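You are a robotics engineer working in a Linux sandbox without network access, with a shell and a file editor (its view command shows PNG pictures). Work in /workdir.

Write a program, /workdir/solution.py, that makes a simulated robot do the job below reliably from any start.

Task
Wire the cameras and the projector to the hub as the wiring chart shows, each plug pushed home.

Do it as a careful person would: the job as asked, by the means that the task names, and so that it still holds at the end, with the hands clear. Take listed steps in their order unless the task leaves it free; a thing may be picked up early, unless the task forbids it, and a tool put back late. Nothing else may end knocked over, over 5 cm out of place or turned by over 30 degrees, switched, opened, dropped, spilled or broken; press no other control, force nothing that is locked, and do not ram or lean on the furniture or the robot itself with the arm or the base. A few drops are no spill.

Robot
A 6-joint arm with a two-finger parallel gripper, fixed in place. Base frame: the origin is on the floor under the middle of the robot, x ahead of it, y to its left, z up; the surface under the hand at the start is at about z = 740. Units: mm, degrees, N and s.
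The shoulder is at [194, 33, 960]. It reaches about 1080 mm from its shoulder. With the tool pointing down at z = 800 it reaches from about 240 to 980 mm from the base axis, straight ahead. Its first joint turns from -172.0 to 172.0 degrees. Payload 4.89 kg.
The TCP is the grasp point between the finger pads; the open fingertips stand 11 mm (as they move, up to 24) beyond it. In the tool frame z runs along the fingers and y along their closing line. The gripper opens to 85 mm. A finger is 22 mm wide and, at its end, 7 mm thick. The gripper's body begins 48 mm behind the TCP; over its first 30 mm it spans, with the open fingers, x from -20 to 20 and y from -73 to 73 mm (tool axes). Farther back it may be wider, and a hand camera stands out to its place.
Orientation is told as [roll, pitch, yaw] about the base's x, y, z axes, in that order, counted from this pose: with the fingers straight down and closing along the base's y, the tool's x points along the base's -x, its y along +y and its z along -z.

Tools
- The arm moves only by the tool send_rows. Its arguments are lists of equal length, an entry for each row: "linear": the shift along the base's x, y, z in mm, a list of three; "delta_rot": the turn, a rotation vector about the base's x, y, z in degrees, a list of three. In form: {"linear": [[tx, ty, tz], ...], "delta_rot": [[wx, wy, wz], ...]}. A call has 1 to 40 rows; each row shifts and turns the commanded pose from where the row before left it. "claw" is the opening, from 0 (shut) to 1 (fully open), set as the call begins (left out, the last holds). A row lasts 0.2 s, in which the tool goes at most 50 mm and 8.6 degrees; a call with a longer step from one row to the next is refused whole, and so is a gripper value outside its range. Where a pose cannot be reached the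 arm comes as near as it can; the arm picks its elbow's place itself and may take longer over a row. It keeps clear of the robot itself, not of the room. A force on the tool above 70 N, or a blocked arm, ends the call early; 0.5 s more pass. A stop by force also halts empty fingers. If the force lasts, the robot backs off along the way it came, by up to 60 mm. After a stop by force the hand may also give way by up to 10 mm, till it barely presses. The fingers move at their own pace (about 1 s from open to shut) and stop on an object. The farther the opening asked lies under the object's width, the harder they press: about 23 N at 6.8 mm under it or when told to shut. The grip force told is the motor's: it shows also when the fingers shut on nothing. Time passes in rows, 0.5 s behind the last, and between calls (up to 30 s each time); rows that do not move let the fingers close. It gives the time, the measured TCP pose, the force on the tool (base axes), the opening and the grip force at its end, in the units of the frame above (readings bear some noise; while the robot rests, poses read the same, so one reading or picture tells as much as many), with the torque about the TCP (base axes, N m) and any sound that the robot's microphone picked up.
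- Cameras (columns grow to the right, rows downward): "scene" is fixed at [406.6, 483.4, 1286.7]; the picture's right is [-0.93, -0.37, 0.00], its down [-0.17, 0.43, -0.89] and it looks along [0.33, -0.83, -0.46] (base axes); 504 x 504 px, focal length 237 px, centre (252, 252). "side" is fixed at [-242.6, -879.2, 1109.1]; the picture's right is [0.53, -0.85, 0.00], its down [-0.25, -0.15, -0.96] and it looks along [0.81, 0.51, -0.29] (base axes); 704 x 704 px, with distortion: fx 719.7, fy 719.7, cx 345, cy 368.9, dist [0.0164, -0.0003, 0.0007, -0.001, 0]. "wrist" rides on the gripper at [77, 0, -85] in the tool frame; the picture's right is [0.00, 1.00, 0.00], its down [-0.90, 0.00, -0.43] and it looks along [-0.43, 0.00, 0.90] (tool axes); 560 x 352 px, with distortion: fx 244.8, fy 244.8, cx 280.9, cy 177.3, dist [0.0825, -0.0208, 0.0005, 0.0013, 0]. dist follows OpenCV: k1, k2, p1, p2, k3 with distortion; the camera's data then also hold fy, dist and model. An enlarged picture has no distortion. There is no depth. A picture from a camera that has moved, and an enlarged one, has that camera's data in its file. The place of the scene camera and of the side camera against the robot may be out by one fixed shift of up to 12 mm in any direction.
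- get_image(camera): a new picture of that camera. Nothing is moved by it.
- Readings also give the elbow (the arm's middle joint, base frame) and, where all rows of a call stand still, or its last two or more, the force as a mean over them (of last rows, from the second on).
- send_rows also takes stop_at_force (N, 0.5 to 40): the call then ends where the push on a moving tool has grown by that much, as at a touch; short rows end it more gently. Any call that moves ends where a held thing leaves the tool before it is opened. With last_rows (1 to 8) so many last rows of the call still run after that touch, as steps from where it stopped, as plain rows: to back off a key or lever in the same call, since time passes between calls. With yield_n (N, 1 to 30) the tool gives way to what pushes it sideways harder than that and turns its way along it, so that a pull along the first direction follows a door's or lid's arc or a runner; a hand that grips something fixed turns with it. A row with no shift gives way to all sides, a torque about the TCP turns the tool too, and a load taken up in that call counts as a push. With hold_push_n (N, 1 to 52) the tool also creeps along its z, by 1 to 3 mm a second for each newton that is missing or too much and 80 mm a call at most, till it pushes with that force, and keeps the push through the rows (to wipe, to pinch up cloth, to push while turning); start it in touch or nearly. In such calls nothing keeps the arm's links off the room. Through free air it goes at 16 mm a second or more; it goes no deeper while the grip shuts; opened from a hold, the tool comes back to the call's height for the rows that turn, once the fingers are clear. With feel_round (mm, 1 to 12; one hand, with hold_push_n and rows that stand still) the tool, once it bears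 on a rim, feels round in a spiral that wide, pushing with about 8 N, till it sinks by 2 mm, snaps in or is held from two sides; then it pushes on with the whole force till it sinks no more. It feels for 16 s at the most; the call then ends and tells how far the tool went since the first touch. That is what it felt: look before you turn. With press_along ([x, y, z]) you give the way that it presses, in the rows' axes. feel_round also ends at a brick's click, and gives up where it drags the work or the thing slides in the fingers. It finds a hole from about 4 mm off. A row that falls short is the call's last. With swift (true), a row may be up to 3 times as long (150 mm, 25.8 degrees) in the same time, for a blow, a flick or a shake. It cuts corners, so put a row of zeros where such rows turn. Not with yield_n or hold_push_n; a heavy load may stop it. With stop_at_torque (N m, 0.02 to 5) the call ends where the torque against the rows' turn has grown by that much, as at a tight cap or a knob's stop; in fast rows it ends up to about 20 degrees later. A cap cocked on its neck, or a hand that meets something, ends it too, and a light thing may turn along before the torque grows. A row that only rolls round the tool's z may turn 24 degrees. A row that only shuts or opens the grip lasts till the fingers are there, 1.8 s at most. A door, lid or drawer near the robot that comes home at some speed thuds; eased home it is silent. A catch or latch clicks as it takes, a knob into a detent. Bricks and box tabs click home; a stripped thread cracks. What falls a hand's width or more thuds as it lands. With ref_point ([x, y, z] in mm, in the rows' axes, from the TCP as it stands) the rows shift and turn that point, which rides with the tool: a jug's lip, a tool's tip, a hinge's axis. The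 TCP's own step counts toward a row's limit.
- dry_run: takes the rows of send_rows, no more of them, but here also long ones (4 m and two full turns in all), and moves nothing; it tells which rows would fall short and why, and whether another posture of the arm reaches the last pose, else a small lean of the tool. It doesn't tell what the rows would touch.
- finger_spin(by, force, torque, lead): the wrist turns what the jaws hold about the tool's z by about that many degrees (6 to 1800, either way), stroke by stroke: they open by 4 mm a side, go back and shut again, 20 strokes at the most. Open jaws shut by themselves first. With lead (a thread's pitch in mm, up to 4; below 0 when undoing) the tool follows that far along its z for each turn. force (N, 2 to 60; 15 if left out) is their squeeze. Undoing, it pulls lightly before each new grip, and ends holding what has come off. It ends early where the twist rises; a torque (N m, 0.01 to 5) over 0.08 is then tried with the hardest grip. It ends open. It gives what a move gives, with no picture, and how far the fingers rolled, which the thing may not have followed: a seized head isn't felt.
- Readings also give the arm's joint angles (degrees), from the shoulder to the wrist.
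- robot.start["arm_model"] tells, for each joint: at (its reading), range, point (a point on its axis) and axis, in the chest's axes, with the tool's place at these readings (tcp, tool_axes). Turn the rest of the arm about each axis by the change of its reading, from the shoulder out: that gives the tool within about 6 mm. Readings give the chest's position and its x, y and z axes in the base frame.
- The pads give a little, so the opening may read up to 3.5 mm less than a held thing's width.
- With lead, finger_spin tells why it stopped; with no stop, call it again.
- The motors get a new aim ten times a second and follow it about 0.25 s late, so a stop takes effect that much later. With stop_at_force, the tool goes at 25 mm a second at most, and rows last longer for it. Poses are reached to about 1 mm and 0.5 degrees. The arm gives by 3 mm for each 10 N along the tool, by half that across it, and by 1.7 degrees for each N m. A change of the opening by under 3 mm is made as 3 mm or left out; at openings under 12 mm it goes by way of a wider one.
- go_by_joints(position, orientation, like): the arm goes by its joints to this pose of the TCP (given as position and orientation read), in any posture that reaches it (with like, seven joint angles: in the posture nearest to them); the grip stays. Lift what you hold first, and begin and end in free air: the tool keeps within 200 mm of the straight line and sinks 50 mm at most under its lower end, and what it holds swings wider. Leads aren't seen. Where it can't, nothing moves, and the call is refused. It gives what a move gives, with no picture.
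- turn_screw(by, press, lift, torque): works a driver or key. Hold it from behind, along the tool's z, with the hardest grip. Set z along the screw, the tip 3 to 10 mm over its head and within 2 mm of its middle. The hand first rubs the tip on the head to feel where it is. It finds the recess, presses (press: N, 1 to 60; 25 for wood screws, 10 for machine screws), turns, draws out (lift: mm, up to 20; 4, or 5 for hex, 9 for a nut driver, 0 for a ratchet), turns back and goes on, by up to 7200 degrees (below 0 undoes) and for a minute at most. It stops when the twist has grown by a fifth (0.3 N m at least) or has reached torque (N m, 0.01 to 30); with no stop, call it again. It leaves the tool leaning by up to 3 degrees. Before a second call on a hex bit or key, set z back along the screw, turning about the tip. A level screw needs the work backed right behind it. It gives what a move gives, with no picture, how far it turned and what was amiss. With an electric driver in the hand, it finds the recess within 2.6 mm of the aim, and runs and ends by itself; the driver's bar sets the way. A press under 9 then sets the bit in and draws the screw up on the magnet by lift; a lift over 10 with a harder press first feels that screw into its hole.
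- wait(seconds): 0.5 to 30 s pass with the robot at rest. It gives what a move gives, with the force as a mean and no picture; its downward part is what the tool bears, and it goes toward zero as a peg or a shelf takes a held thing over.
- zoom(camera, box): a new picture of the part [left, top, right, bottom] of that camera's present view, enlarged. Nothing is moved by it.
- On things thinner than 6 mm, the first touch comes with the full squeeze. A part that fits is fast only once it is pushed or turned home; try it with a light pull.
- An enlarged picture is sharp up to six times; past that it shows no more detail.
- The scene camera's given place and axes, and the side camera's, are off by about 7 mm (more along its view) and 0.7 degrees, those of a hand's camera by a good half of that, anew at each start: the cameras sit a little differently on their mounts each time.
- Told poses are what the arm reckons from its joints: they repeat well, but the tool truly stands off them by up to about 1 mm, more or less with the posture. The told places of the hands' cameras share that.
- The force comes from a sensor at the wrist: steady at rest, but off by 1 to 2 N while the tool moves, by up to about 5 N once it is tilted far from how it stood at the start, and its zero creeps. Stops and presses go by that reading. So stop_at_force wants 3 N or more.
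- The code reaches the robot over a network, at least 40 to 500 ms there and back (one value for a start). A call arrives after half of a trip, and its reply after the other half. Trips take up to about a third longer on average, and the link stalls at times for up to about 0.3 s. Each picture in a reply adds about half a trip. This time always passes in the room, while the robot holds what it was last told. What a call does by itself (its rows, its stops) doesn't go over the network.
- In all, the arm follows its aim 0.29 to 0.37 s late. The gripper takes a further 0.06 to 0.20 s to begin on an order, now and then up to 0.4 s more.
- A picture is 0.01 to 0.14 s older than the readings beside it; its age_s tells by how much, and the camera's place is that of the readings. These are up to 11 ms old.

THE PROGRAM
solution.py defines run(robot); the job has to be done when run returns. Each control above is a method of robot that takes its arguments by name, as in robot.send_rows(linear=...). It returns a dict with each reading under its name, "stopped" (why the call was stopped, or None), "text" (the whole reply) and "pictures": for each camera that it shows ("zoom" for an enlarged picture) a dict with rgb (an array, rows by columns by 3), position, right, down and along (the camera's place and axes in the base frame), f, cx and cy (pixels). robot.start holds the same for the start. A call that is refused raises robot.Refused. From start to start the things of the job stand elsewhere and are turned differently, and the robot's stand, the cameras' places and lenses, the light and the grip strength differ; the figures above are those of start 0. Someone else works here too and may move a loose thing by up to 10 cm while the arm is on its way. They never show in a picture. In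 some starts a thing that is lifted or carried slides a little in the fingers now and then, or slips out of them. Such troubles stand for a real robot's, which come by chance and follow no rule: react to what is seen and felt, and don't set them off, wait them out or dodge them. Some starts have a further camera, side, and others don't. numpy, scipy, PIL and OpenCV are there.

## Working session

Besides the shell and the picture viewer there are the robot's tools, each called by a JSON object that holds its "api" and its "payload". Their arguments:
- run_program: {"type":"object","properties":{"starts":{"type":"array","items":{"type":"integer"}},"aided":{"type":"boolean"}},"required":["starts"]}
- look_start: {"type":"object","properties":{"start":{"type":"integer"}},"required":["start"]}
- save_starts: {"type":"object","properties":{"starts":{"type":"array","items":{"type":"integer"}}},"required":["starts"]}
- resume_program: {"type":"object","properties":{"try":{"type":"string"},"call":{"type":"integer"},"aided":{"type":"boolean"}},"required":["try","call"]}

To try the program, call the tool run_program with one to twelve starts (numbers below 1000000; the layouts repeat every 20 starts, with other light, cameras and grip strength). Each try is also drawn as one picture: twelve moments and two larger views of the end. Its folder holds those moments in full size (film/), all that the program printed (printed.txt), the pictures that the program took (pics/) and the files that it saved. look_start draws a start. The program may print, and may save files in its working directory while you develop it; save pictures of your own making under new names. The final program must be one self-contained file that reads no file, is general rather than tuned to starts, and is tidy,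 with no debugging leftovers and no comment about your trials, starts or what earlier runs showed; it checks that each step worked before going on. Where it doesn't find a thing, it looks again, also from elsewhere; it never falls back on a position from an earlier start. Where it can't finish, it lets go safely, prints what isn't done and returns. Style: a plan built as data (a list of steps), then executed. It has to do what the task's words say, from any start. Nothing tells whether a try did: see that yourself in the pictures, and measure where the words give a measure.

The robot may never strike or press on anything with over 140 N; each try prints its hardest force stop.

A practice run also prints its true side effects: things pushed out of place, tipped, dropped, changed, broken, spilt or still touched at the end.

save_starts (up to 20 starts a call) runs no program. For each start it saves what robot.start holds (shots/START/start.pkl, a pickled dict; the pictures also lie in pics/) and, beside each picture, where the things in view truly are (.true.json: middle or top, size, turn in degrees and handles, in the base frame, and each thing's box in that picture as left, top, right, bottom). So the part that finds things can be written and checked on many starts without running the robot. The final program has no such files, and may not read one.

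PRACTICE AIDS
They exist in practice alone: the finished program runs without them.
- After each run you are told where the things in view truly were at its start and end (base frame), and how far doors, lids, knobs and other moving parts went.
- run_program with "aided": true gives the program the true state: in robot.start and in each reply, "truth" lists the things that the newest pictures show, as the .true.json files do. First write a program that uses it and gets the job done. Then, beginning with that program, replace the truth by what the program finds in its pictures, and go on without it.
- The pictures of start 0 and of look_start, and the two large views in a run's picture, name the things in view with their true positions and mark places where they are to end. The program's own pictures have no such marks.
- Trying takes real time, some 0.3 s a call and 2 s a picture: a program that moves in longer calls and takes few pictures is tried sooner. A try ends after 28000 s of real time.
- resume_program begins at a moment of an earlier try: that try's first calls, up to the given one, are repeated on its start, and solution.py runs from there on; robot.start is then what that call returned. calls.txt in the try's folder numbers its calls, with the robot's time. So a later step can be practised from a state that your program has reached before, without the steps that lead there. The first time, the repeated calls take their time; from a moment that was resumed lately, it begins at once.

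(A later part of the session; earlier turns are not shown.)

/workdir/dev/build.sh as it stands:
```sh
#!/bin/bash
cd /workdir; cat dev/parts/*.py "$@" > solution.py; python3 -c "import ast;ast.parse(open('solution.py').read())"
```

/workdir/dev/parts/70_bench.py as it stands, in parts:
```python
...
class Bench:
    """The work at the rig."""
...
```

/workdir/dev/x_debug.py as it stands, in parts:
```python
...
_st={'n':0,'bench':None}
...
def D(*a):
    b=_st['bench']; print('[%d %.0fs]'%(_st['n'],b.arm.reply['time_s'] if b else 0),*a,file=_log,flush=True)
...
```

```bash
cd /workdir; cat dev/parts/20_arm.py dev/parts/30_rig.py dev/parts/50_hand.py
```

```text
# ---------------------------------------------------------------- the arm

# A pose of the tool. The yaw is not wrapped, so that it tells how far the wrist is wound.
# At no roll and pitch the fingers point down and the camera looks along the yaw.
Pose = namedtuple("Pose", "position yaw pitch roll", defaults=(0.0, 0.0))
NEUTRAL = Pose(np.zeros(3), 0.0)

# How far the arm stretches from shoulder to wrist, and where the wrist is from the TCP.
ARM_LENGTH, WRIST_BACK, WRIST_UP = 811.0, 100.0, 242.0
FINGER_REACH = 24.0
FULL_OPENING = 85.0
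TRAVEL, CARRY, CREEP = 45.0, 20.0, 3.0  # mm in a row


def tool_axes(pose):
    return turned(pose.roll, pose.pitch, pose.yaw) @ TOOL_DOWN


class Arm:
    """Moves the tool to poses and takes pictures with the hand camera."""

    def __init__(self, robot):
        self.robot = robot
        self.reply = robot.start
        self.mount = np.zeros(6)
        model = robot.start["arm_model"]
        chest = np.array(robot.start["chest position"], float)
        self.pivot = chest + model["point"][0]
        self.offset = float((np.array(model["tcp"]) - model["point"][0]) @ model["axis"][1])
        self.wrist_range = model["range"][-1]
        self.aim = self.pose
        self.snaps = 0  # heard so far

    def note(self, reply):
        self.reply = reply
        self.snaps += "snap" in reply["text"]

    @property
    def pose(self):
        """The measured pose."""
        roll, pitch, yaw = self.reply["orientation"]
        winding = self.reply["joint angles"][0] - self.reply["joint angles"][-1]
        return Pose(np.array(self.reply["position"], float), winding + wrap(yaw - winding), pitch, roll)

    @property
    def force(self):
        return np.array(self.reply["contact_force"], float)

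    @property
    def opening(self):
        return self.reply["grip_width"]

    def wound(self, position, yaw, roll=0.0):
        """The nearest yaw that the wrist can take at that place, and on the way down to it."""
        out = (position - (WRIST_UP + 45) * tool_axes(Pose(position, yaw, 0.0, roll))[:, 2] - self.pivot)[:2]
        shoulder = yaw_of(out) - np.degrees(np.arcsin(min(1.0, self.offset / np.linalg.norm(out))))
        low, high = self.wrist_range
        return float(shoulder - np.clip(wrap(shoulder - yaw), low + 4, high - 4))

    def within_reach(self, pose):
        """The pose, drawn in as far as is needed for the arm to get there."""
        wrist = pose.position - WRIST_UP * tool_axes(pose)[:, 2] - self.pivot
        reach = np.hypot(np.sqrt(max(ARM_LENGTH ** 2 - wrist[2] ** 2, 0.0)) + WRIST_BACK, self.offset)
        excess = max(0.0, 1 - reach / np.linalg.norm(wrist[:2]))
        return pose._replace(position=pose.position - excess * wrist * [1, 1, 0])

    def move(self, *poses, step=TRAVEL, opening=None, guard=None):
        """Goes through the poses. Returns False if it was stopped, as by a push of `guard` N."""
        rows, last = [], self.aim
        for pose in poses:
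            start, end = (np.r_[p.position, p.yaw, p.pitch, p.roll] for p in (last, pose))
            turn = np.abs(end - start)[3:].sum() / (8.0 if step >= TRAVEL else 5.0)
            count = int(np.ceil(max(np.linalg.norm((end - start)[:3]) / step, turn, 1)))
            rows += [Pose(row[:3], *row[3:]) for row in np.linspace(start, end, count + 1)[1:]]
            last = pose
        options = {}
        if opening is not None:
            options["claw"] = float(np.clip(opening / FULL_OPENING, 0, 1))
        if guard is not None:
            options["stop_at_force"] = guard
        for first in range(0, len(rows), 40):
            chunk = [self.aim] + rows[first:first + 40]
            pairs = list(zip(chunk, chunk[1:]))
            turns = [Rotation.from_matrix(tool_axes(b) @ tool_axes(a).T) for a, b in pairs]
            self.note(self.robot.send_rows(
                linear=[(b.position - a.position).tolist() for a, b in pairs],
                delta_rot=[turn.as_rotvec(degrees=True).tolist() for turn in turns], **options))
            goal, pose = chunk[-1], self.pose
            short = np.linalg.norm(pose.position - goal.position) > 16 or abs(pose.yaw - goal.yaw) > 4
            failed = short or self.reply["stopped"]
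            # The robot counts the next rows from where it got to.
            self.aim = pose if failed or "out of reach" in self.reply["text"] else goal
            if failed:
                return False
        return True

    def go(self, *poses, **options):
        """A move that has to get there."""
        if not self.move(*poses, **options):
            raise Trouble(self.reply["stopped"] or "the arm fell short")

    def shifted(self, shift):
        return self.aim._replace(position=self.aim.position + shift)

    def settle(self, pose, run_up):
        """Comes to a pose by a short run-up, and takes out what the arm misses it by when it comes that way."""
        aim = pose
        for _ in range(3):
            self.go(aim._replace(position=aim.position - run_up), aim, step=CREEP)
            self.rest()
            miss = pose.position - self.pose.position
            if np.linalg.norm(np.cross(miss, run_up)) < 0.35 * np.linalg.norm(run_up):
                break
            aim = aim._replace(position=aim.position + np.clip(miss, -2, 2))

    def rest(self):
        self.note(self.robot.wait(seconds=0.5))

    def pause(self):
        """Comes to rest in free air. The next moves count from where the tool stands, so errors do not add up."""
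        self.rest()
        self.aim = self.pose

    def grip(self, opening):
        """Opens or shuts the fingers and waits for them."""
        self.move(self.aim, opening=opening)
        self.rest()

    def look(self, box=None):
        """A picture of the hand camera, or of a part of it. An overexposed one is taken again."""
        def glare(picture):
            return np.mean(picture["rgb"][..., 1] >= 253)

        pictures = []
        while len(pictures) < 5 and all(glare(picture) > 0.15 for picture in pictures):
            if box is None:
                pictures.append(self.robot.get_image(camera="wrist")["pictures"]["wrist"])
            else:
                pictures.append(self.robot.zoom(camera="wrist", box=[round(edge) for edge in box])["pictures"]["zoom"])
        return View(min(pictures, key=glare), self.mount)

    def look_at(self, point, width):
        """An enlarged picture, `width` mm across, of a point in sight of the hand camera."""
        start = self.robot.start
        before, now = turned(*start["orientation"]) @ TOOL_DOWN, tool_axes(self.pose)
        camera = View(start["pictures"]["wrist"], self.mount)
        as_at_start = np.array(start["position"]) + before @ now.T @ (point - self.pose.position)
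        depth = (as_at_start - camera.origin) @ camera.axes[2]
        half = np.clip(camera.focal[0] * width / depth, camera.size[0] / 6, camera.size[0]) / 2
        half = half * camera.size / camera.size[0]
        middle = np.clip(camera.project(as_at_start), half, camera.size - half)
        return self.look([*(middle - half), *(middle + half)])


# ---------------------------------------------------------------- seeing the rig

def housing_pattern(yaw, cell):
    """Masks of the housings' tops and of what should be light round them, about the rig's middle."""
    span = np.arange(-380, 381, cell)
    local = np.stack([*np.meshgrid(span, span), np.zeros((len(span),) * 2)], -1) @ turned(0, 0, yaw)
    x, y = local[..., 0], local[..., 1] + RIG_MIDDLE
    right, left = HOUSINGS[0][0], HOUSINGS[-1][1]
    tops = np.zeros(x.shape, bool)
    for low, high, depth in HOUSINGS:
        tops |= (y > low) & (y < high) & (x > 0) & (x < depth)
    gaps = ~tops & (x > 0) & (x < 56) & (y > right - 40) & (y < left + 40)
    around = ~tops & ~gaps & (x > -90) & (x < 100) & (y > right - 40) & (y < left + 40)
    return [mask.astype(np.float32) / mask.sum() for mask in (tops, gaps, around)]


def spot_rig(views, cell=6):
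    """The best match of the row of dark housings in these (view, usable pixels), and its score."""
    span = np.arange(-1200, 1201, cell)
    x, y = np.meshgrid(span, span)
    plane = np.stack([x, y, np.full(x.shape, TABLE_Z + HOUSING_HEIGHT)], -1)
    dark, seen = np.zeros(x.shape, np.float32), np.zeros(x.shape, np.float32)
    for view, usable in views:
        value = cv2.medianBlur(view.rgb.max(2), 3).astype(np.float32)
        level = value / np.percentile(value, 75)
        darkness = np.clip((0.72 - level) / 0.15, 0, 1) * np.clip((level - 0.08) / 0.06, 0, 1)
        dark += view.sample(darkness.astype(np.float32) * usable, plane)
        seen += view.sample(usable, plane)
    evidence = ((2 * dark - seen) / np.maximum(seen, 1)).astype(np.float32)
    within_reach = (np.hypot(x, y) > 400) & (np.hypot(x, y) < 1050)
    best = (-np.inf, None)
    for yaw in np.arange(-180, 180, 2.0):
        tops, gaps, around = housing_pattern(yaw, cell)
        score = cv2.filter2D(evidence, -1, tops - 0.35 * gaps - 0.65 * around, borderType=cv2.BORDER_CONSTANT) / 2
        facing = x * heading(yaw)[0] + y * heading(yaw)[1] > 0.8 * np.hypot(x, y)
        score[~(within_reach & facing)] = -1
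        index = np.unravel_index(score.argmax(), score.shape)
        if score[index] > best[0]:
            middle = np.array([x[index], y[index], TABLE_Z + SOCKET_HEIGHT])
            best = (float(score[index]), Rig(middle - RIG_MIDDLE * heading(yaw + 90), float(yaw)))
    return best[1], best[0]


def draw_outline(canvas, kind, middle, cell):
    """Draws the light line that runs round a socket."""
    y, z = np.meshgrid(*((np.arange(n) - m) * cell for n, m in zip(canvas.shape[::-1], middle)))
    half_y, half_z = kind.tip_width / 2 + 1.05, kind.tip_height / 2 + 1.05
    if half_y == half_z:
        distance = np.hypot(y, z) - half_y
    else:
        distance = np.maximum(np.abs(y) - half_y, np.abs(z) - half_z)
    canvas += np.exp(-0.5 * (distance / max(0.45, cell)) ** 2)


def face_lines(view, rig, y_span, z_span, cell):
    """The thin light lines on a patch of the rig's face, seen squarely."""
    y, z = np.meshgrid(np.arange(y_span[0], y_span[1] + cell / 2, cell),
                       np.arange(z_span[0], z_span[1] + cell / 2, cell))
    grey = view.sample(view.rgb.min(2), rig.to_base(np.stack([0 * y, y, z], -1)))
    size = 2 * int(1.3 / cell) + 1
    return cv2.morphologyEx(grey, cv2.MORPH_TOPHAT, np.ones((size, size), np.uint8)).astype(np.float32)


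def lock_on_hub(view, rig, cell=0.6):
    """Matches the hub's row of sockets near a rough place of the rig. Returns the rig and the score."""
    names = [name for name in SOCKET_Y if name.startswith("HUB")]
    middle = np.mean([SOCKET_Y[name] for name in names])
    pattern = np.zeros((2 * int(8 / cell) + 1, 2 * int(110 / cell) + 1), np.float32)
    pattern_middle = (np.array(pattern.shape[::-1]) - 1) / 2
    for name in names:
        draw_outline(pattern, SOCKET_KIND[name], pattern_middle + [(SOCKET_Y[name] - middle) / cell, 0], cell)
    best = (-np.inf, None)
    for turn in np.arange(-7, 7.1, 1.0):
        for depth in np.arange(-36, 81, 4.0):
            yaw = rig.yaw + turn
            trial = Rig(rig.to_base([depth, middle, 0]) - middle * heading(yaw + 90), yaw)
            lines = face_lines(view, trial, (middle - 170, middle + 170), (-22, 22), cell)
            _, score, _, corner = cv2.minMaxLoc(cv2.matchTemplate(lines, pattern, cv2.TM_CCOEFF_NORMED))
            if score > best[0]:
                y, z = (corner + pattern_middle) * cell - [170, 22]
                best = (score, Rig(trial.to_base([0, y, z]), yaw))
    return best[1], best[0]


def find_socket(view, rig, name, reach, cell=0.2):
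    """The middle of a socket's outline on the rig's face, sought within `reach` mm, or None."""
    kind = SOCKET_KIND[name]
    half = np.round((np.array([kind.tip_width, kind.tip_height]) / 2 + 2.6) / cell).astype(int)
    pattern = np.zeros(2 * half[::-1] + 1, np.float32)
    draw_outline(pattern, kind, half, cell)
    wide, high = half * cell + reach
    lines = face_lines(view, rig, (SOCKET_Y[name] - wide, SOCKET_Y[name] + wide), (-high, high), cell)
    match = cv2.matchTemplate(lines, pattern, cv2.TM_CCOEFF_NORMED)
    _, score, _, (column, row) = cv2.minMaxLoc(match)
    if score < 0.7 or not (0 < column < match.shape[1] - 1 and 0 < row < match.shape[0] - 1):
        return None
    peak = np.array([column, row], float)
    for axis, (a, b, c) in enumerate((match[row, column - 1:column + 2], match[row - 1:row + 2, column])):
        peak[axis] += 0.5 * (a - c) / min(a - 2 * b + c, -1e-6)
    y, z = peak * cell - reach
    return rig.to_base([0, SOCKET_Y[name] + y, z])


def fit_rig(pictures, rig, mount, reach):
    """Fits the rig's place and the camera's mount to the sockets in the pictures.

    Returns both, and the names of the sockets that were seen where the fit has them.
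    """
    seen = []
    for picture in pictures:
        view = View(picture, mount)
        for name in SOCKET_Y:
            place = find_socket(view, rig, name, reach)
            if place is not None:
                seen.append((picture, name, view.project(place)))
    if len(seen) < 3:
        raise Trouble("the sockets are not in sight")

    def misses(values):
        trial = Rig(values[:3], values[3])
        views = {id(picture): View(picture, values[4:]) for picture in pictures}
        found = []
        for picture, name, pixel in seen:
            view, place = views[id(picture)], trial.socket(name)
            found.append((view.project(place) - pixel) * np.linalg.norm(place - view.origin) / view.focal)
        return np.array(found)

    def cost(values):
        doubts = np.r_[values[4:7] / 6.0, values[7:] / 0.5, (values[2] - TABLE_Z - SOCKET_HEIGHT) / 10.0]
        return np.r_[misses(values).ravel() / 0.2, doubts]

    values = least_squares(cost, np.r_[rig.origin, rig.yaw, mount], loss="soft_l1", f_scale=2.0).x
    fitting = np.linalg.norm(misses(values), axis=1) < 1.2
    return Rig(values[:3], float(values[3])), values[4:], [name for (_, name, _), ok in zip(seen, fitting) if ok]


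# ---------------------------------------------------------------- room for the hand

# A way to take hold: the tool's pose, the opening on the way down, the width of what is taken.
Grasp = namedtuple("Grasp", "pose opening width")

PAD_HALF, PAD_THICK = 11.0, 7.0
CHART_X = 85.0


def hand_points(pose, opening):
    """Points over the outside of the hand and its camera."""
    half = opening / 2
    z, thick, wide = np.array([
        (-160, 45, 45), (-102, 37, 50), (-83, 18, 67), (-50, 18, 65), (-22, 14, half + 30), (-9, PAD_HALF, half + 24),
        (16, PAD_HALF, half + 14), (20, PAD_HALF, half + PAD_THICK), (FINGER_REACH, PAD_HALF, half + PAD_THICK)]).T
    points = lattice([-1, 0, 1], np.linspace(-1, 1, 7), np.arange(-160, FINGER_REACH + 1, 4))
    points[:, 0] *= np.interp(points[:, 2], z, thick)
    points[:, 1] *= np.interp(points[:, 2], z, wide)
    fittings = lattice([-53, 66, 82, 98], [-17, 0, 17], [-120, -100, -83])
    return pose.position + np.vstack([points, fittings]) @ tool_axes(pose).T


def clearance(rig, pose, opening, filled=()):
    """How far the hand stays from the rig, from the chart behind it and from plugs in sockets."""
    boxes = [([0, right, 0], [depth, left, HOUSING_HEIGHT + 4]) for right, left, depth in HOUSINGS]
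    boxes.append(([-7, HOUSINGS[0][0] - 30, 0], [CHART_X, HOUSINGS[-1][1] + 30, 13]))
    boxes.append(([CHART_X, HOUSINGS[0][0], 0], [300, HOUSINGS[-1][1], 300]))
    boxes += [([-BODY - SLEEVE, SOCKET_Y[name] - 10, SOCKET_HEIGHT - 6], [0, SOCKET_Y[name] + 10, SOCKET_HEIGHT + 6])
              for name in filled]
    points = rig.from_base(hand_points(pose, opening)) + SOCKET_HEIGHT * UP
    return min(np.linalg.norm(points - np.clip(points, low, high), axis=1).min() for low, high in boxes)


def lowered(rig, pose, opening, height):
    """The pose drawn back along the fingers until they stay at least that high over the table."""
    along = tool_axes(pose)[:, 2]
    lack = max(0.0, rig.table + height - hand_points(pose, opening)[:, 2].min())
    return pose._replace(position=pose.position + along * lack / along[2])


def without(plug, view, labels):
    """A sight in which the plug itself does not count as a lead."""
    own = np.zeros_like(labels)
    for solid in plug_solids(plug.kind):
        cv2.fillConvexPoly(own, hull_of(view, plug.to_base(solid)).astype(np.int32), 1)
    return view, np.where((cv2.dilate(own, square(9)) > 0) & (labels == LABEL[plug.lead]), OTHER, labels)


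def crowding(plug, sights):
    """A measure for grasps of a plug: how much cords lie over the plug, or in the fingers' way down.

    A place counts as taken up where every sight shows one and the same lead.
    """
    view, labels = sights[0]
    over = view.sample(labels, plug.to_base(lattice(np.arange(-25, -1), [-3, 0, 3], [0]))[:, None], cv2.INTER_NEAREST)
    covered = np.mean((over > OTHER) & (over != LABEL[plug.lead]))
    sights = [without(plug, *sight) for sight in sights]

    def measure(grasp):
        aside = np.arange(grasp.width / 2 + 1.5, grasp.opening / 2 + PAD_THICK + 0.6, 1.0)
        way = lattice(np.arange(-PAD_HALF, PAD_HALF + 1), np.r_[-aside, aside], FINGER_REACH - np.arange(1, 45, 1.5))
        way = grasp.pose.position + way @ tool_axes(grasp.pose).T
        seen = np.array([view.sample(labels, way[:, None], cv2.INTER_NEAREST) for view, labels in sights])
        return float(covered + ((seen[0] > OTHER) & (seen == seen[0]).all(0)).mean())

    return measure


def plug_grasps(arm, rig, plug, lean):
    """Yields ways to take a plug by its sides with the hand leaning back by so much, the best first."""
    pitch, roll = float(np.clip(plug.pitch - lean, -25, 25)), float(np.clip(plug.tilt, -20, 20))
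    pose = Pose(None, arm.wound(plug.middle, plug.yaw, roll), pitch, roll)
    width, depth = plug.kind[:2][::-1 if plug.on_edge else 1]
    askew = np.radians(abs(plug.tilt - pose.roll))
    width = width * np.cos(askew) + depth * np.sin(askew)
    along = tool_axes(pose)[:, 2]
    plays = [10, 5] if abs(roll) < 10 else [5]  # a rolled hand gets lower with less play
    for height, back, play in lattice([0.7, 4.8 if plug.is_flat else 3.0], [17.5, 20.5, 24], plays):
        point = plug.to_base([-back, 0, 0])
        taking = lowered(rig, pose._replace(position=point - along * (FINGER_REACH - depth / 2)), width + play, height)
        if (point - taking.position) @ along < FINGER_REACH + 0.5:
            yield Grasp(taking, width + play, width)


def cord_grasp(rig, point, yaw):
    return Grasp(Pose(np.r_[point[:2], rig.table + FINGER_REACH], yaw), 14.0, CORD_WIDTH)


def under_fingers(table, lead, grasp):
    """How wide this lead's cord shows between the fingers, and the share of their place that other leads take."""
    half = grasp.opening / 2 + PAD_THICK + 1
    local = lattice(np.arange(-PAD_HALF - 1, PAD_HALF + 2), np.arange(-half, half + 1), [0])
    labels = table.values_at(table.labels, grasp.pose.position + local @ tool_axes(grasp.pose).T)
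    wanted = (labels == LABEL[lead]) & (np.abs(local[:, 1]) < grasp.opening / 2 - 1)
    return wanted.sum() / (2 * PAD_HALF + 3), float(((labels > OTHER) & ~wanted).mean())


def cord_crowding(table, lead, grasp):
    width, share = under_fingers(table, lead, grasp)
    return share if 2.0 < width < 7.6 else 1.0


def raised_to_cord(table, lead, grasp, camera):
    """The grasp at the cord's height, which shows in how wide the cord looks from a camera straight above it."""
    height = (camera[2] - table.rig.table) * (1 - CORD_WIDTH / under_fingers(table, lead, grasp)[0])
    lift = height - 25.0 if height > 35.0 else 0.0
    return grasp._replace(pose=grasp.pose._replace(position=grasp.pose.position + lift * UP))
```

```bash
cd /workdir; cat dev/parts/40_leads.py
```

```text
# ---------------------------------------------------------------- seeing the leads

UNSEEN, TABLE, OTHER = 0, 1, 2
LABEL = {lead: index + 3 for index, lead in enumerate(KIND)}
# Hues of the leads once the table's colour is divided out.
HUES = {"red": (-25, 17), "yellow": (20, 65), "green": (95, 165), "blue": (205, 250), "purple": (260, 320)}
# Directions round the four rounded corners of a plug's body.
RIM = np.array([heading(corner + turn)[:2] for corner in (0, 90, 180, 270) for turn in (0, 30, 60, 90)])


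def table_colour(view):
    """The colour of the table in a picture that shows mostly table."""
    pixels = view.rgb[::4, ::4].reshape(-1, 3).astype(np.float32) + 1
    blueness = pixels[:, 2] / pixels[:, 0]
    likely = (blueness > 1.03) & (blueness < 1.7) & (pixels[:, 1] > 0.6 * np.percentile(pixels[:, 1], 90))
    return np.median(pixels[likely] if likely.mean() > 0.05 else pixels, axis=0)


def label_pixels(view, table):
    """Tells for each pixel whether it shows the table, whose colour is given, one of the leads or something else."""
    colour = cv2.GaussianBlur(view.rgb.astype(np.float32), (0, 0), 0.8) / table.astype(np.float32)
    hue, saturation, value = cv2.split(cv2.cvtColor(colour, cv2.COLOR_RGB2HSV))
    chroma = saturation * value
    labels = np.full(hue.shape, OTHER, np.uint8)
    labels[(value > 0.42) & ((saturation < 0.1) | ((chroma < 0.2) & (np.abs(hue - 205) < 40)))] = TABLE
    for lead, (low, high) in HUES.items():
        least = 0.38 if lead in ("red", "yellow") else 0.22
        labels[((hue - low) % 360 < high - low) & (saturation > least) & (chroma > 0.2)] = LABEL[lead]
    warm = np.isin(labels, [LABEL["red"], LABEL["yellow"]]).astype(np.uint8)
    beside_warm = cv2.dilate(warm, square(5)) > 0
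    pale = (hue > 5) & (hue < 60) & (saturation > 0.09) & (saturation <= 0.38) & (value > 0.6)
    labels[pale & ~beside_warm] = LABEL["white"]
    return labels


@dataclass
class Plug:
    """A plug's pose: the middle of its body's front, and its turn. Its x axis points along the tip."""
    lead: str
    front: np.ndarray
    yaw: float
    pitch: float = 0.0
    roll: float = 0.0

    @property
    def kind(self):
        return KIND[self.lead]

    @property
    def axes(self):
        return turned(self.roll, self.pitch, self.yaw)

    @property
    def middle(self):
        return self.to_base([-BODY / 2, 0, 0])

    @property
    def is_flat(self):
        """Whether it has a flat tip. The others are round, and may lie and go in at any roll."""
        return self.kind.width > self.kind.height

    @property
    def on_edge(self):
        return self.is_flat and abs(wrap(2 * self.roll) / 2) > 52

    @property
    def tilt(self):
        """How far a flat plug is rolled from lying flat or on its edge, as when its cord is twisted."""
        return wrap(2 * self.roll - 180 * self.on_edge) / 2 if self.is_flat else 0.0

    @property
    def spin(self):
        """The roll that it may keep in its socket."""
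        return 0.0 if self.is_flat else self.roll

    def to_base(self, points):
        return self.front + np.asarray(points, float) @ self.axes.T

    def nudged(self, change):
        """Shifted (forward, left, up) and turned (yaw, pitch, roll) about its middle."""
        moved = replace(self, yaw=self.yaw + change[3], pitch=self.pitch + change[4], roll=self.roll + change[5])
        middle = self.middle + turned(0, 0, self.yaw) @ change[:3]
        return replace(moved, front=middle + moved.axes[:, 0] * BODY / 2)

    def carried(self, before, after):
        """Where it is when the tool that holds it goes from one pose to another."""
        turn = tool_axes(after) @ tool_axes(before).T
        roll, pitch, yaw = Rotation.from_matrix(turn @ self.axes).as_euler("xyz", degrees=True)
        return Plug(self.lead, after.position + turn @ (self.front - before.position), yaw, pitch, roll)


def pose_for(held, goal, yaw):
    """The tool's pose, with a yaw near the one given, that brings a plug held as at NEUTRAL to a goal."""
    turn = goal.axes @ held.axes.T
    roll, pitch, tool_yaw = Rotation.from_matrix(turn).as_euler("xyz", degrees=True)
    return Pose(goal.front - turn @ held.front, yaw + wrap(tool_yaw - yaw), pitch, roll)


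def plug_section(kind, x, inset):
    """Points round a plug's body at a place along it, in the plug's axes."""
    corner = np.repeat([[1, 1], [-1, 1], [-1, -1], [1, -1]], 4, axis=0)
    half = np.array([kind.width, kind.height]) / 2 - inset
    return np.c_[np.full(16, x), corner * (half - 2.2) + 2.2 * RIM]


def plug_solids(kind):
    """Corner points of a plug's body and of the sleeve behind it, in the plug's axes."""
    body = [plug_section(kind, x, inset) for x, inset in ((0, 0.7), (-0.7, 0), (BEVEL - BODY, 0), (-BODY, 1.8))]
    sleeve = [np.c_[np.full(16, x), radius * RIM] for x, radius in ((-BODY, 4.0), (-BODY - SLEEVE, 2.8))]
    return np.vstack(body), np.vstack(sleeve)


def hull_of(view, points):
    return cv2.convexHull(view.project(points).astype(np.float32))


def shares(length):
    """Shares of an edge of that length, a little under 1 mm apart."""
    count = int(np.ceil(length / 0.9))
    return (np.arange(count) + 0.5) / max(count, 1)


def plug_outline(view, plug):
    """Points of the plug (in its axes) that lie on its outline in the view, and their outward normals."""
    solids = plug_solids(plug.kind)
    hulls = [hull_of(view, plug.to_base(solid)) for solid in solids]
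    points, normals = [], []
    for solid, other in zip(solids, hulls[::-1]):
        pixels = view.project(plug.to_base(solid))
        order = cv2.convexHull(pixels.astype(np.float32), returnPoints=False).ravel()
        for a, b in zip(order, np.roll(order, -1)):
            along = pixels[b] - pixels[a]
            normal = np.array([along[1], -along[0]]) / max(np.linalg.norm(along), 1e-6)
            normal *= np.sign(normal @ (pixels[a] - pixels.mean(0)))
            for share in shares(np.linalg.norm(solid[b] - solid[a])):
                point, pixel = solid[a] + share * (solid[b] - solid[a]), pixels[a] + share * along
                covered = cv2.pointPolygonTest(other, tuple(pixel + 2 * normal), False) >= 0
                if point[0] > 0.3 - BODY - SLEEVE and not covered:
                    points.append(point)
                    normals.append(normal)
    return np.array(points), np.array(normals)


def plug_ends(view, plug):
    """The part of a plug's outline that the fingers leave in sight."""
    points, normals = plug_outline(view, plug)
    ends = (points[:, 0] > -0.8) | (points[:, 0] < BEVEL + 0.1 - BODY)
    return points[ends], normals[ends]


def plug_crease(view, plug):
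    """Points on the crease between a plug's top and the bevel at its rear, and normals toward its front."""
    ring = plug_section(plug.kind, BEVEL - BODY, 0)
    points, normals = [], []
    for start, side in zip(ring, np.roll(ring, -1, axis=0) - ring):
        if (plug.axes @ np.cross(unit(side), [1, 0, 0]))[2] > 0.5:
            here, along, ahead = view.project(plug.to_base([start, start + side, start + [1, 0, 0]]))
            along, ahead = unit(along - here), ahead - here
            for share in shares(np.linalg.norm(side)):
                points.append(start + share * side)
                normals.append(unit(ahead - along * (ahead @ along)))
    return np.array(points), np.array(normals)


# What a plug is fitted to: a view, an image of it, and a function that gives edges across which the image falls.
Cue = namedtuple("Cue", "view image edges")


def label_cue(view, labels, lead):
    """The outline against where the lead's colour shows."""
    return Cue(view, labels == LABEL[lead], plug_outline)


def colour_cue(view, lead, edges):
    """Edges against how vividly the lead's colour shows, so that it stands out from its own dim reflection."""
    vivid = view.rgb[..., 0] if lead == "white" else np.ptp(view.rgb, axis=2)
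    return Cue(view, np.log(vivid + 25.0) / np.log(4), edges)


def shade_cue(view):
    """The crease against brightness: in the hand the bevel is lit and the top shaded. This shows the pitch."""
    return Cue(view, np.log(view.rgb.mean(2) + 10.0) / np.log(1.5), plug_crease)


def fit_plug(cues, guess, doubt):
    """Fits a plug's edges to the cues. `doubt` tells how far the guess may be out, in the terms of Plug.nudged.

    Returns the plug and the share of its edges that was found.
    """
    images = [cv2.GaussianBlur(cue.image.astype(np.float32), (0, 0), 1.2) for cue in cues]
    values, share = np.zeros(7), 0.0
    for reach in (5.0, 3.0, 1.8, 1.2, 1.2):
        plug, matches, total = guess.nudged(values), [], 0
        for (view, _, edges_of), image in zip(cues, images):
            points, normals = edges_of(view, plug)
            scale = view.focal[0] / ((plug.middle - view.origin) @ view.axes[2])
            steps = np.arange(-reach, reach + 0.01, 0.05)
            pixels = view.project(plug.to_base(points))
            lines = (pixels[:, None] + scale * steps[:, None] * normals[:, None]).astype(np.float32)
            level = cv2.remap(image, lines[..., 0], lines[..., 1], cv2.INTER_LINEAR, borderMode=cv2.BORDER_REPLICATE)
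            falls, steps = level[:, :-10] - level[:, 10:], steps[5:-5]
            best = (falls * (1 - 0.5 * np.abs(steps) / reach)).argmax(1)
            found = falls[np.arange(len(best)), best] > 0.12
            edges = pixels + scale * steps[best][:, None] * normals
            matches.append((view, points[found], normals[found], edges[found], scale))
            total += len(points)

        def misses(trial):
            moved = guess.nudged(trial)
            return np.concatenate([((view.project(moved.to_base(points)) - edges) * normals).sum(1) / scale + trial[6]
                                   for view, points, normals, edges, scale in matches])

        def cost(trial):
            miss = misses(trial) / (0.25 * reach)
            return np.r_[0.5 * np.sign(miss) * np.sqrt(np.log1p(miss ** 2)), trial / np.r_[doubt, 0.2]]

        values = least_squares(cost, values, diff_step=None, max_nfev=12, x_scale=np.r_[doubt, 0.2]).x
        share = float((np.abs(misses(values)) < 0.5).sum() / max(total, 1))
    return guess.nudged(values), share


def square(size):
    return np.ones((size, size), np.uint8)


class TableMap:
    """Labels of the table top seen from above, at 1 mm a cell, in the rig's axes."""

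    CORNER, SHAPE, HEIGHT = np.array([-400.0, -330.0]), (400, 1020), 5.0

    def __init__(self, rig, sights):
        self.rig = rig
        self.places = self.place_of(np.stack(np.indices(self.SHAPE), -1))
        self.labels = np.full(self.SHAPE, UNSEEN, np.uint8)
        nearest = np.full(self.SHAPE, np.inf)
        for view, labels in sights:
            seen = view.sample(labels, self.places, cv2.INTER_NEAREST)
            distance = np.where(seen != UNSEEN, np.linalg.norm(self.places - view.origin, axis=-1), np.inf)
            self.labels = np.where(distance < nearest, seen, self.labels)
            nearest = np.minimum(distance, nearest)

    def place_of(self, cells):
        flat = self.CORNER + cells
        return self.rig.to_base(np.concatenate([flat, np.full_like(flat[..., :1], self.HEIGHT - SOCKET_HEIGHT)], -1))

    def values_at(self, image, points):
        """The values of an image of this map under the points; beyond the map, those at its rim."""
        cells = np.round(self.rig.from_base(points)[..., :2] - self.CORNER).astype(int)
        cells = np.clip(cells, 0, np.array(self.SHAPE) - 1)
        return image[cells[..., 0], cells[..., 1]]

    def backdrop(self):
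        """The labels of what only looks like a lead: the pale floor, and a strip of tape across the table."""
        bare = self.labels == TABLE
        front, right = (int(np.argmax(count > 0.5 * count.max())) + 3 for count in (bare.sum(1), bare.sum(0)))
        backdrop = np.full(self.SHAPE, LABEL["white"], np.uint8)
        backdrop[front:, right:] = UNSEEN
        broad = cv2.morphologyEx(self.mask("yellow"), cv2.MORPH_OPEN, square(7))
        backdrop[front:, ndimage.maximum_filter1d(broad.sum(0), 9) > 150] = LABEL["yellow"]
        return backdrop

    def mask(self, lead):
        return cv2.morphologyEx((self.labels == LABEL[lead]).astype(np.uint8), cv2.MORPH_CLOSE, square(3))

    def room(self, lead):
        """For each cell, how far it is to the nearest thing other than this lead, or to the work area's rim."""
        own = cv2.dilate(self.mask(lead), square(7)) > 0
        things = cv2.morphologyEx((self.labels != TABLE).astype(np.uint8), cv2.MORPH_OPEN, square(3)) > 0
        x, y = np.moveaxis(self.rig.from_base(self.places)[..., :2], -1, 0)
        free = (own | ~things) & (x < -50) & (y < HOUSINGS[-1][1] + 95)
        return ndimage.distance_transform_edt(np.pad(free, 1))[1:-1, 1:-1]

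    def cord(self, lead):
        """Points along the middle of a lead's cord, a few mm apart, and the way it runs at each."""
        mask = self.mask(lead)
        depth = cv2.GaussianBlur(cv2.distanceTransform(mask, cv2.DIST_L2, 5), (0, 0), 1.0)
        ridge = (depth > 0.8) & (depth > ndimage.maximum_filter(depth, 3) - 0.25)
        cells = np.argwhere(ridge & (ndimage.maximum_filter(depth, 7) < 3.4))
        cells = cells[np.unique(cells // 4, axis=0, return_index=True)[1]]
        down, across = np.gradient(cv2.GaussianBlur(mask.astype(np.float32), (0, 0), 1.5))
        double = cv2.GaussianBlur(np.dstack([across ** 2 - down ** 2, -2 * down * across]), (0, 0), 4.0)[tuple(cells.T)]
        return self.place_of(cells), self.rig.yaw + np.degrees(np.arctan2(double[:, 1], double[:, 0])) / 2

    def plugs(self, lead):
        """What looks like a loose plug of a lead, the best match first."""
        mask = self.mask(lead)
        blobs, _ = ndimage.label(cv2.distanceTransform(mask, cv2.DIST_L2, 5) > 3.8)
        padded = np.pad(mask.astype(np.float32), 45)
        found = []
        for rows, columns in ndimage.find_objects(blobs):
            window = padded[rows.start:rows.stop + 90, columns.start:columns.stop + 90]
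            for roll, yaw, pattern in plug_patterns(KIND[lead]):
                match = cv2.matchTemplate(window, pattern, cv2.TM_CCORR)
                for cell in np.argwhere((match > 0.6) & (match == ndimage.maximum_filter(match, 15))):
                    found.append((float(match[tuple(cell)]), cell + [rows.start - 5, columns.start - 5], roll, yaw))
        plugs = []
        for _, cell, roll, yaw in sorted(found, key=lambda entry: -entry[0]):
            middle = self.place_of(cell)
            apart = [np.abs((middle - plug.to_base([-18, 0, 0])) @ plug.axes)[:2] for plug in plugs]
            if all(along > 28 or aside > 9 for along, aside in apart):
                plugs.append(lying_plug(self.rig, lead, middle, self.rig.yaw + yaw, roll))
        return plugs


def follow(points, yaws, start, way):
    """Follows a cord from a start, straight on at crossings. Yields (length gone, point, way on)."""
    length = 0.0
    while len(points) and length < CORD:
        steps = (points - start)[:, :2]
        distance = np.linalg.norm(steps, axis=1)
        turn = np.abs(wrap(np.degrees(np.arctan2(steps[:, 1], steps[:, 0])) - way))
        slant = wrap(2 * (yaws - way)) / 2
        cost = np.where((distance > 6) & (distance < 40) & (turn < 55), distance + 0.4 * (turn + np.abs(slant)), np.inf)
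        best = cost.argmin()
        if cost[best] > 60:
            return
        length, start, way = length + distance[best], points[best], way + slant[best]
        yield length, start, way


def lying_plug(rig, lead, middle, yaw, roll=0.0):
    height = KIND[lead].width if roll else KIND[lead].height
    return Plug(lead, np.r_[middle[:2], rig.table + height / 2] + heading(yaw) * BODY / 2, yaw, 0.0, roll)


@lru_cache(maxsize=None)
def plug_patterns(kind):
    """Weights that add up to 1 over the mask of a plug lying flat or on its edge, for each way it may point."""
    x, y = np.meshgrid(np.arange(-40, 41), np.arange(-40, 41), indexing="ij")
    patterns = []
    for roll, width in {0.0: kind.width, 90.0: kind.height}.items():
        if roll and kind.width == kind.height:
            continue
        for yaw in np.arange(0, 360, 6.0):
            along = x * heading(yaw)[0] + y * heading(yaw)[1]
            aside = np.abs(y * heading(yaw)[0] - x * heading(yaw)[1])
            body = (np.abs(along) < BODY / 2) & (aside < width / 2)
            tail = (along <= -BODY / 2) & (along > -BODY / 2 - 20) & (aside < 2.2)
            flanks = (np.abs(along) < BODY / 2) & (aside > width / 2 + 1.5) & (aside < width / 2 + 5)
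            neck = (along < -BODY / 2 - 2) & (along > -BODY / 2 - 12) & (aside > 5) & (aside < width / 2 + 3)
            ahead = (along > BODY / 2 + 2) & (along < BODY / 2 + 18) & (aside < width / 2)
            if kind == VIDEO:
                ahead &= (along > BODY / 2 + kind.tip + 2) | (aside > kind.tip_width / 2 + 1.5)
            parts = ((body, 0.75), (tail, 0.25), (flanks, -0.4), (neck, -0.3), (ahead, -0.3))
            patterns.append((roll, yaw, sum(w * m / m.sum() for m, w in parts).astype(np.float32)))
    return patterns
```

```bash
cd /workdir; cat dev/parts/60_survey.py dev/parts/65_eyes.py; cat dev/x_fail.py; cat dev/sum.sh
```

```text
# ---------------------------------------------------------------- finding the rig

SAFE_Z = TABLE_Z + 190.0
LOOKOUT_Z = TABLE_Z + 330.0

# Views of the sockets: along the rail, then the tool's distance, side step and height, its turn, pitch and roll.
SOCKET_VIEWS = [
    (95, 70, 0, 110, 0, -35, 0),
    (95, 45, 25, 100, -30, -30, 0),
    (95, 45, -25, 100, 30, -30, 0),
    (95, 70, 0, 80, 0, -5, 0),
    (95, 50, 0, 110, 0, -25, 20),
    (95, 50, 0, 110, 0, -25, -20),
    (-70, 60, 0, 135, 0, -30, 0),
    (240, 60, 0, 135, 0, -30, 0),
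    (390, 60, 0, 145, 0, -30, 0),
]


def lookout(arm, position, yaw):
    """Looks down from high over a place; returns the view with its usable pixels."""
    position = np.r_[position[:2], LOOKOUT_Z]
    arm.go(arm.shifted(UP * max(0.0, LOOKOUT_Z - arm.aim.position[2])),
           *arc(arm, Pose(position, arm.wound(position, yaw))), opening=FULL_OPENING)
    view = arm.look()
    return view, view.free_of_hand()


def arc(arm, goal):
    """Poses that lead to the goal round the robot's foot instead of over it."""
    start, end = ((pose.position - arm.pivot)[:2] for pose in (arm.aim, goal))
    count = int(abs(yaw_of(end) - yaw_of(start)) // 25) + 1
    poses = []
    for share in np.arange(1, count) / count:
        radius = np.interp(share, [0, 1], [np.linalg.norm(start), np.linalg.norm(end)])
        way = heading(np.interp(share, [0, 1], [yaw_of(start), yaw_of(end)]))
        position = np.r_[(arm.pivot + radius * way)[:2], goal.position[2]]
        poses.append(Pose(position, np.interp(share, [0, 1], [arm.aim.yaw, goal.yaw])))
    return poses + [goal]


def view_sockets(arm, rig, along, back, aside, height, turn, pitch, roll):
    position = rig.above_table(-back, along + aside, height)
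    arm.go(Pose(position, arm.wound(position, rig.yaw + turn), pitch, roll))
    arm.grip(FULL_OPENING)
    return arm.look_at(rig.to_base([0, along, 0]), 200.0).picture


def rig_guesses(arm):
    """Yields rough places of the rig: from the fixed camera first, then from looks all round."""
    scene = View(arm.robot.start["pictures"]["scene"])
    yield spot_rig([(scene, np.ones(scene.rgb.shape[:2], np.float32))])[0]
    ahead = yaw_of(arm.aim.position - arm.pivot)
    for turn in (0, 40, -40, 80, -80):
        way = float(np.clip(ahead + turn, -130, 130))
        rig, score = spot_rig([lookout(arm, arm.pivot + 520 * heading(way), way)])
        if score > 0.35:
            yield rig


def close_in(arm, guess):
    """Finds the rig near a rough place, and calibrates the hand camera on its sockets."""
    looks = [lookout(arm, guess.to_base([-110, RIG_MIDDLE + side, 0]), guess.yaw) for side in (130, -130)]
    rig, score = spot_rig(looks)
    if score < 0.35:
        raise Trouble("the rig is not where it seemed to be")
    position = rig.above_table(-90, 95, 140)
    arm.go(Pose(np.r_[position[:2], LOOKOUT_Z], arm.wound(position, rig.yaw)))
    arm.go(Pose(position, arm.aim.yaw, -32))
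    rig, score = lock_on_hub(arm.look_at(rig.to_base([20, 95, 0]), 360.0), rig)
    if score < 0.4:
        raise Trouble("the hub is not in sight")
    pictures, mount = [view_sockets(arm, rig, *where) for where in SOCKET_VIEWS], arm.mount
    for count, reach in ((3, 9.0), (len(pictures), 7.0), (len(pictures), 2.0)):
        rig, mount, seen = fit_rig(pictures[:count], rig, mount, reach)
    if len(seen) < 16 or len(set(seen)) < 9:
        raise Trouble("too few sockets were made out")
    arm.go(Pose(np.r_[arm.aim.position[:2], SAFE_Z], arm.aim.yaw))
    arm.mount = mount
    return rig


def locate_rig(arm):
    for guess in rig_guesses(arm):
        try:
            return close_in(arm, guess)
        except Trouble as trouble:
            print(f"Trouble: {trouble}")
    raise Trouble("the rig was not found")


# ---------------------------------------------------------------- looking at the work

OVERVIEW_BOX = [120, 5, 440, 206]
OVERVIEW_YS = (-50, 190, 430)
FLY_HEIGHT = 150.0
AJAR = 32.0  # the opening for close looks


class Scout:
    """Takes the hand camera about the rig, and tells where the leads are."""

    def __init__(self, arm, rig):
        self.arm, self.rig = arm, rig
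        self.filled = {}  # for each socket with a plug in it, that plug's roll
        self.table = None
        self.table_colour = None
        self.backdrop = None

    def seated(self, name, out=0.0):
        """The plug of a socket, standing out of it by so much."""
        front = self.rig.to_base([-out, SOCKET_Y[name], 0])
        return Plug(SOCKET_LEAD[name], front, self.rig.yaw, 0.0, self.filled.get(name, 0.0))

    def fly(self, pose, opening):
        """Takes the empty hand up, across and down to a pose."""
        arm, level = self.arm, self.rig.table + FLY_HEIGHT
        start = arm.shifted(UP * max(0.0, level - arm.aim.position[2]))
        end = pose._replace(position=pose.position + UP * max(0.0, level - pose.position[2]))
        arm.go(*map(arm.within_reach, (start, end, pose)), opening=opening)
        arm.pause()

    def sight(self, view):
        """The view with the labels of its pixels, in which only loose things count as leads."""
        labels = label_pixels(view, table_colour(view))
        if self.backdrop is not None:
            pixels = np.argwhere(np.isin(labels, [LABEL["white"], LABEL["yellow"]]))
            if len(pixels):
                behind = self.table.values_at(self.backdrop, view.on_plane(pixels[:, ::-1], self.rig.table * UP))
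                labels[tuple(pixels[labels[tuple(pixels.T)] == behind].T)] = OTHER
        for name in self.filled:
            corners = self.seated(name).to_base(lattice([-BODY - 3, 3], [-13, 13], [-7, 7]))
            cv2.fillConvexPoly(labels, hull_of(view, corners).astype(np.int32), OTHER)
        return view, labels

    def survey(self, aside=0.0):
        """Maps the table in front of the rig; `aside` shifts the points of view along the rail."""
        arm, views = self.arm, []
        here = self.rig.from_base(arm.aim.position)[1]
        for y in OVERVIEW_YS[::1 if here < OVERVIEW_YS[1] else -1]:
            position = self.rig.above_table(-120, y + aside, 330)
            self.fly(Pose(position, arm.wound(position, self.rig.yaw), 8.0), FULL_OPENING)
            views.append(arm.look(OVERVIEW_BOX))
        self.table_colour = np.median([table_colour(view) for view in views], axis=0)
        if self.backdrop is None:
            self.table = TableMap(self.rig, [self.sight(view) for view in views])
            self.backdrop = self.table.backdrop()
        self.table = TableMap(self.rig, [self.sight(view) for view in views])

    def from_above(self, point, yaw):
        """A sight from straight over a point of the table."""
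        position = np.r_[(point + 70 * heading(yaw))[:2], self.rig.table + 140]
        self.fly(Pose(position, yaw), AJAR)
        return self.sight(self.arm.look_at(point, 150.0))

    def inspect(self, rough):
        """Looks at a loose plug from above and from behind. Returns it, or None, and both sights."""
        arm, rig = self.arm, self.rig
        yaw = arm.wound(rough.middle, rough.yaw)
        sights = [self.from_above(rough.middle, yaw)]
        near = TableMap(rig, sights).plugs(rough.lead)
        if not near:
            return None, sights
        rough = min(near, key=lambda plug: np.linalg.norm(plug.middle - rough.middle))
        hover = Pose(rough.middle - 10 * heading(yaw) + 105 * UP, yaw)
        while clearance(rig, hover, AJAR) < 8 and hover.position[2] < arm.aim.position[2]:
            hover = hover._replace(position=hover.position + 5 * UP)
        arm.go(hover._replace(position=np.r_[hover.position[:2], arm.aim.position[2]]), hover)
        arm.pause()
        sights.append(self.sight(arm.look_at(rough.middle, 120.0)))
        cues = [label_cue(view, labels, rough.lead) for view, labels in sights]
        toward_camera = sights[0][0].origin - rough.middle
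        plug, share = None, 0.55
        for rise, roll in lattice([0, 7, 15, 25, 36], [0, 90, 35, -35]):
            guess = replace(rough, front=rough.front + toward_camera * rise / toward_camera[2], roll=rough.roll + roll)
            plug, share = max((plug, share), fit_plug(cues, guess, [5, 5, 4, 10, 8, 12]), key=itemgetter(1))
            if share > 0.9:
                break
        # The white plug's edges are unsure, so it counts as lying on the table unless it clearly does not.
        if plug and rough.lead == "white":
            lying, lying_share = fit_plug(cues, rough, [5, 5, 0.1, 10, 0.1, 0.1])
            plug = lying if share < min(lying_share + 0.12, 0.97) else plug
        return plug and self.settled(plug), sights

    def settled(self, plug):
        """The plug, set exactly on the table if it lies there as nearly as can be told."""
        lying = lying_plug(self.rig, plug.lead, plug.middle, plug.yaw, 90.0 * plug.on_edge)
        if abs(plug.pitch) < 3.5 and abs(plug.tilt) < 6 and plug.middle[2] < lying.middle[2] + 1.6:
            plug = replace(lying, roll=lying.roll if plug.is_flat else plug.roll)
        return plug if plug.is_flat else replace(plug, roll=wrap(4 * plug.roll) / 4)

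    def in_hand(self, held):
        """Looks at the held plug. Returns it as it now sits in the fingers, and the view."""
        pose = self.arm.pose
        expected = held.carried(NEUTRAL, pose)
        view = self.arm.look_at(expected.to_base([-5, 0, 0]), 96.0)
        cues = [colour_cue(view, held.lead, plug_ends), shade_cue(view)]
        doubt = [2.0, 0.4, 0.7, 1.0, 6.0, 8.0 if held.is_flat else 4.0]
        plug, share = fit_plug(cues, expected, doubt)
        tipped, tipped_share = fit_plug(cues, expected.nudged([0, 0, 0, 0, -14, 0]), doubt)
        if tipped_share > share + 0.04:
            plug, share = tipped, tipped_share
        if share < 0.7 or np.linalg.norm(plug.front - expected.front) > 4 or abs(plug.pitch - expected.pitch) > 10:
            raise Trouble("the plug has slid in the fingers")
        return plug.carried(pose, NEUTRAL), view

    def gap(self, name):
        """How far the plug stands out of its socket, or None if it is not there."""
        arm, rig = self.arm, self.rig
        for back, aside, height in ((20, 0, 125), (0, 20, 135), (35, -20, 135)):
            position = rig.above_table(-back, SOCKET_Y[name] + aside, height)
            self.fly(Pose(position, arm.wound(position, rig.yaw)), 60.0)
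            view = arm.look_at(self.seated(name).middle, 80.0)
            labels = label_pixels(view, self.table_colour)
            cue = colour_cue(view, SOCKET_LEAD[name], plug_outline)
            for out in (1.5, 6.0, 11.0):
                guess = self.seated(name, out)
                plug, share = fit_plug([cue], guess, [4, 1, 0.1, 2, 1, 1 if guess.is_flat else 15])
                top = plug.to_base(lattice(np.linspace(-22, -6, 9), [-3, 0, 3], [plug.kind.height / 2]))[:, None]
                if share > 0.7 and np.mean(view.sample(labels, top, cv2.INTER_NEAREST) == LABEL[plug.lead]) > 0.5:
                    return -rig.from_base(plug.front)[0]
        return None


# ======== forced failures (not part of the final file)
_failed=set(); _pulled=set()
_ins=Bench.insert
def _ins2(b,held,name):
    if name not in _failed and (len(_failed)+int(b.rig.origin[0]))%3!=0:
        _failed.add(name); D('FORCED',name); raise Trouble('forced')
    _failed.add(name)
    return _ins(b,held,name)
Bench.insert=_ins2
_pl3=Bench.plug_in
def _pl4(b,lead,w):
    if lead not in _pulled and b.tether(lead) is None and (len(_pulled)+int(b.rig.origin[1]))%2==0:
        _pulled.add(lead); _st['lead']=lead; b.scout.survey(); ends=b.loose_ends(lead,w)
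        b.troubles=1+len(_pulled)//2%2
        D('FORCED pull',lead,b.troubles)
        try: return b.pull_out(lead,ends[0][0] if ends and len(_pulled)<5 else None)
        finally: b.troubles=b.moves=0
    _pulled.add(lead)
    return _pl3(b,lead,w)
Bench.plug_in=_pl4
#!/bin/bash
# sum.sh run...  : short account of each run
cd /workdir
for r in "$@"; do echo "== $r snaps $(grep -c 'heard: snap' runs/$r/log.txt) gaps $(grep '\] gap' runs/$r/log.txt | tail -12 | awk '{printf "%s ", $NF}')"
grep -v '^     ' runs/$r/log.txt | grep -E 'TROUBLE|RELOC|None|TEXT|crowd 0.0[0-9]*[1-9]' | grep -v 'heard: snap' | grep -vE 'pull_out TROUBLE (the|some)' | cut -c1-125
grep -E '^     \. ' runs/$r/log.txt | grep stopped | grep -v -E ' 2[34]\.[0-9]+\] ' | grep -v -E 'F \[-(1[3-9]|[2-5][0-9])' | cut -c5-110 | head -${K:-6}
done
```

```bash
cd /workdir; cat > dev/x_doubt.py <<'E'


# ======== forced doubt (not part of the final file)
_sec=Bench.secure
def _sec2(b,name,in_doubt=False):
    D('SECURE',name,'own doubt',in_doubt)
    _st['v']=True
    try: return _sec(b,name,True)
    finally: _st['v']=False
Bench.secure=_sec2
E
dev/build.sh dev/x_debug.py dev/x_doubt.py
```

```text
(no output)
```

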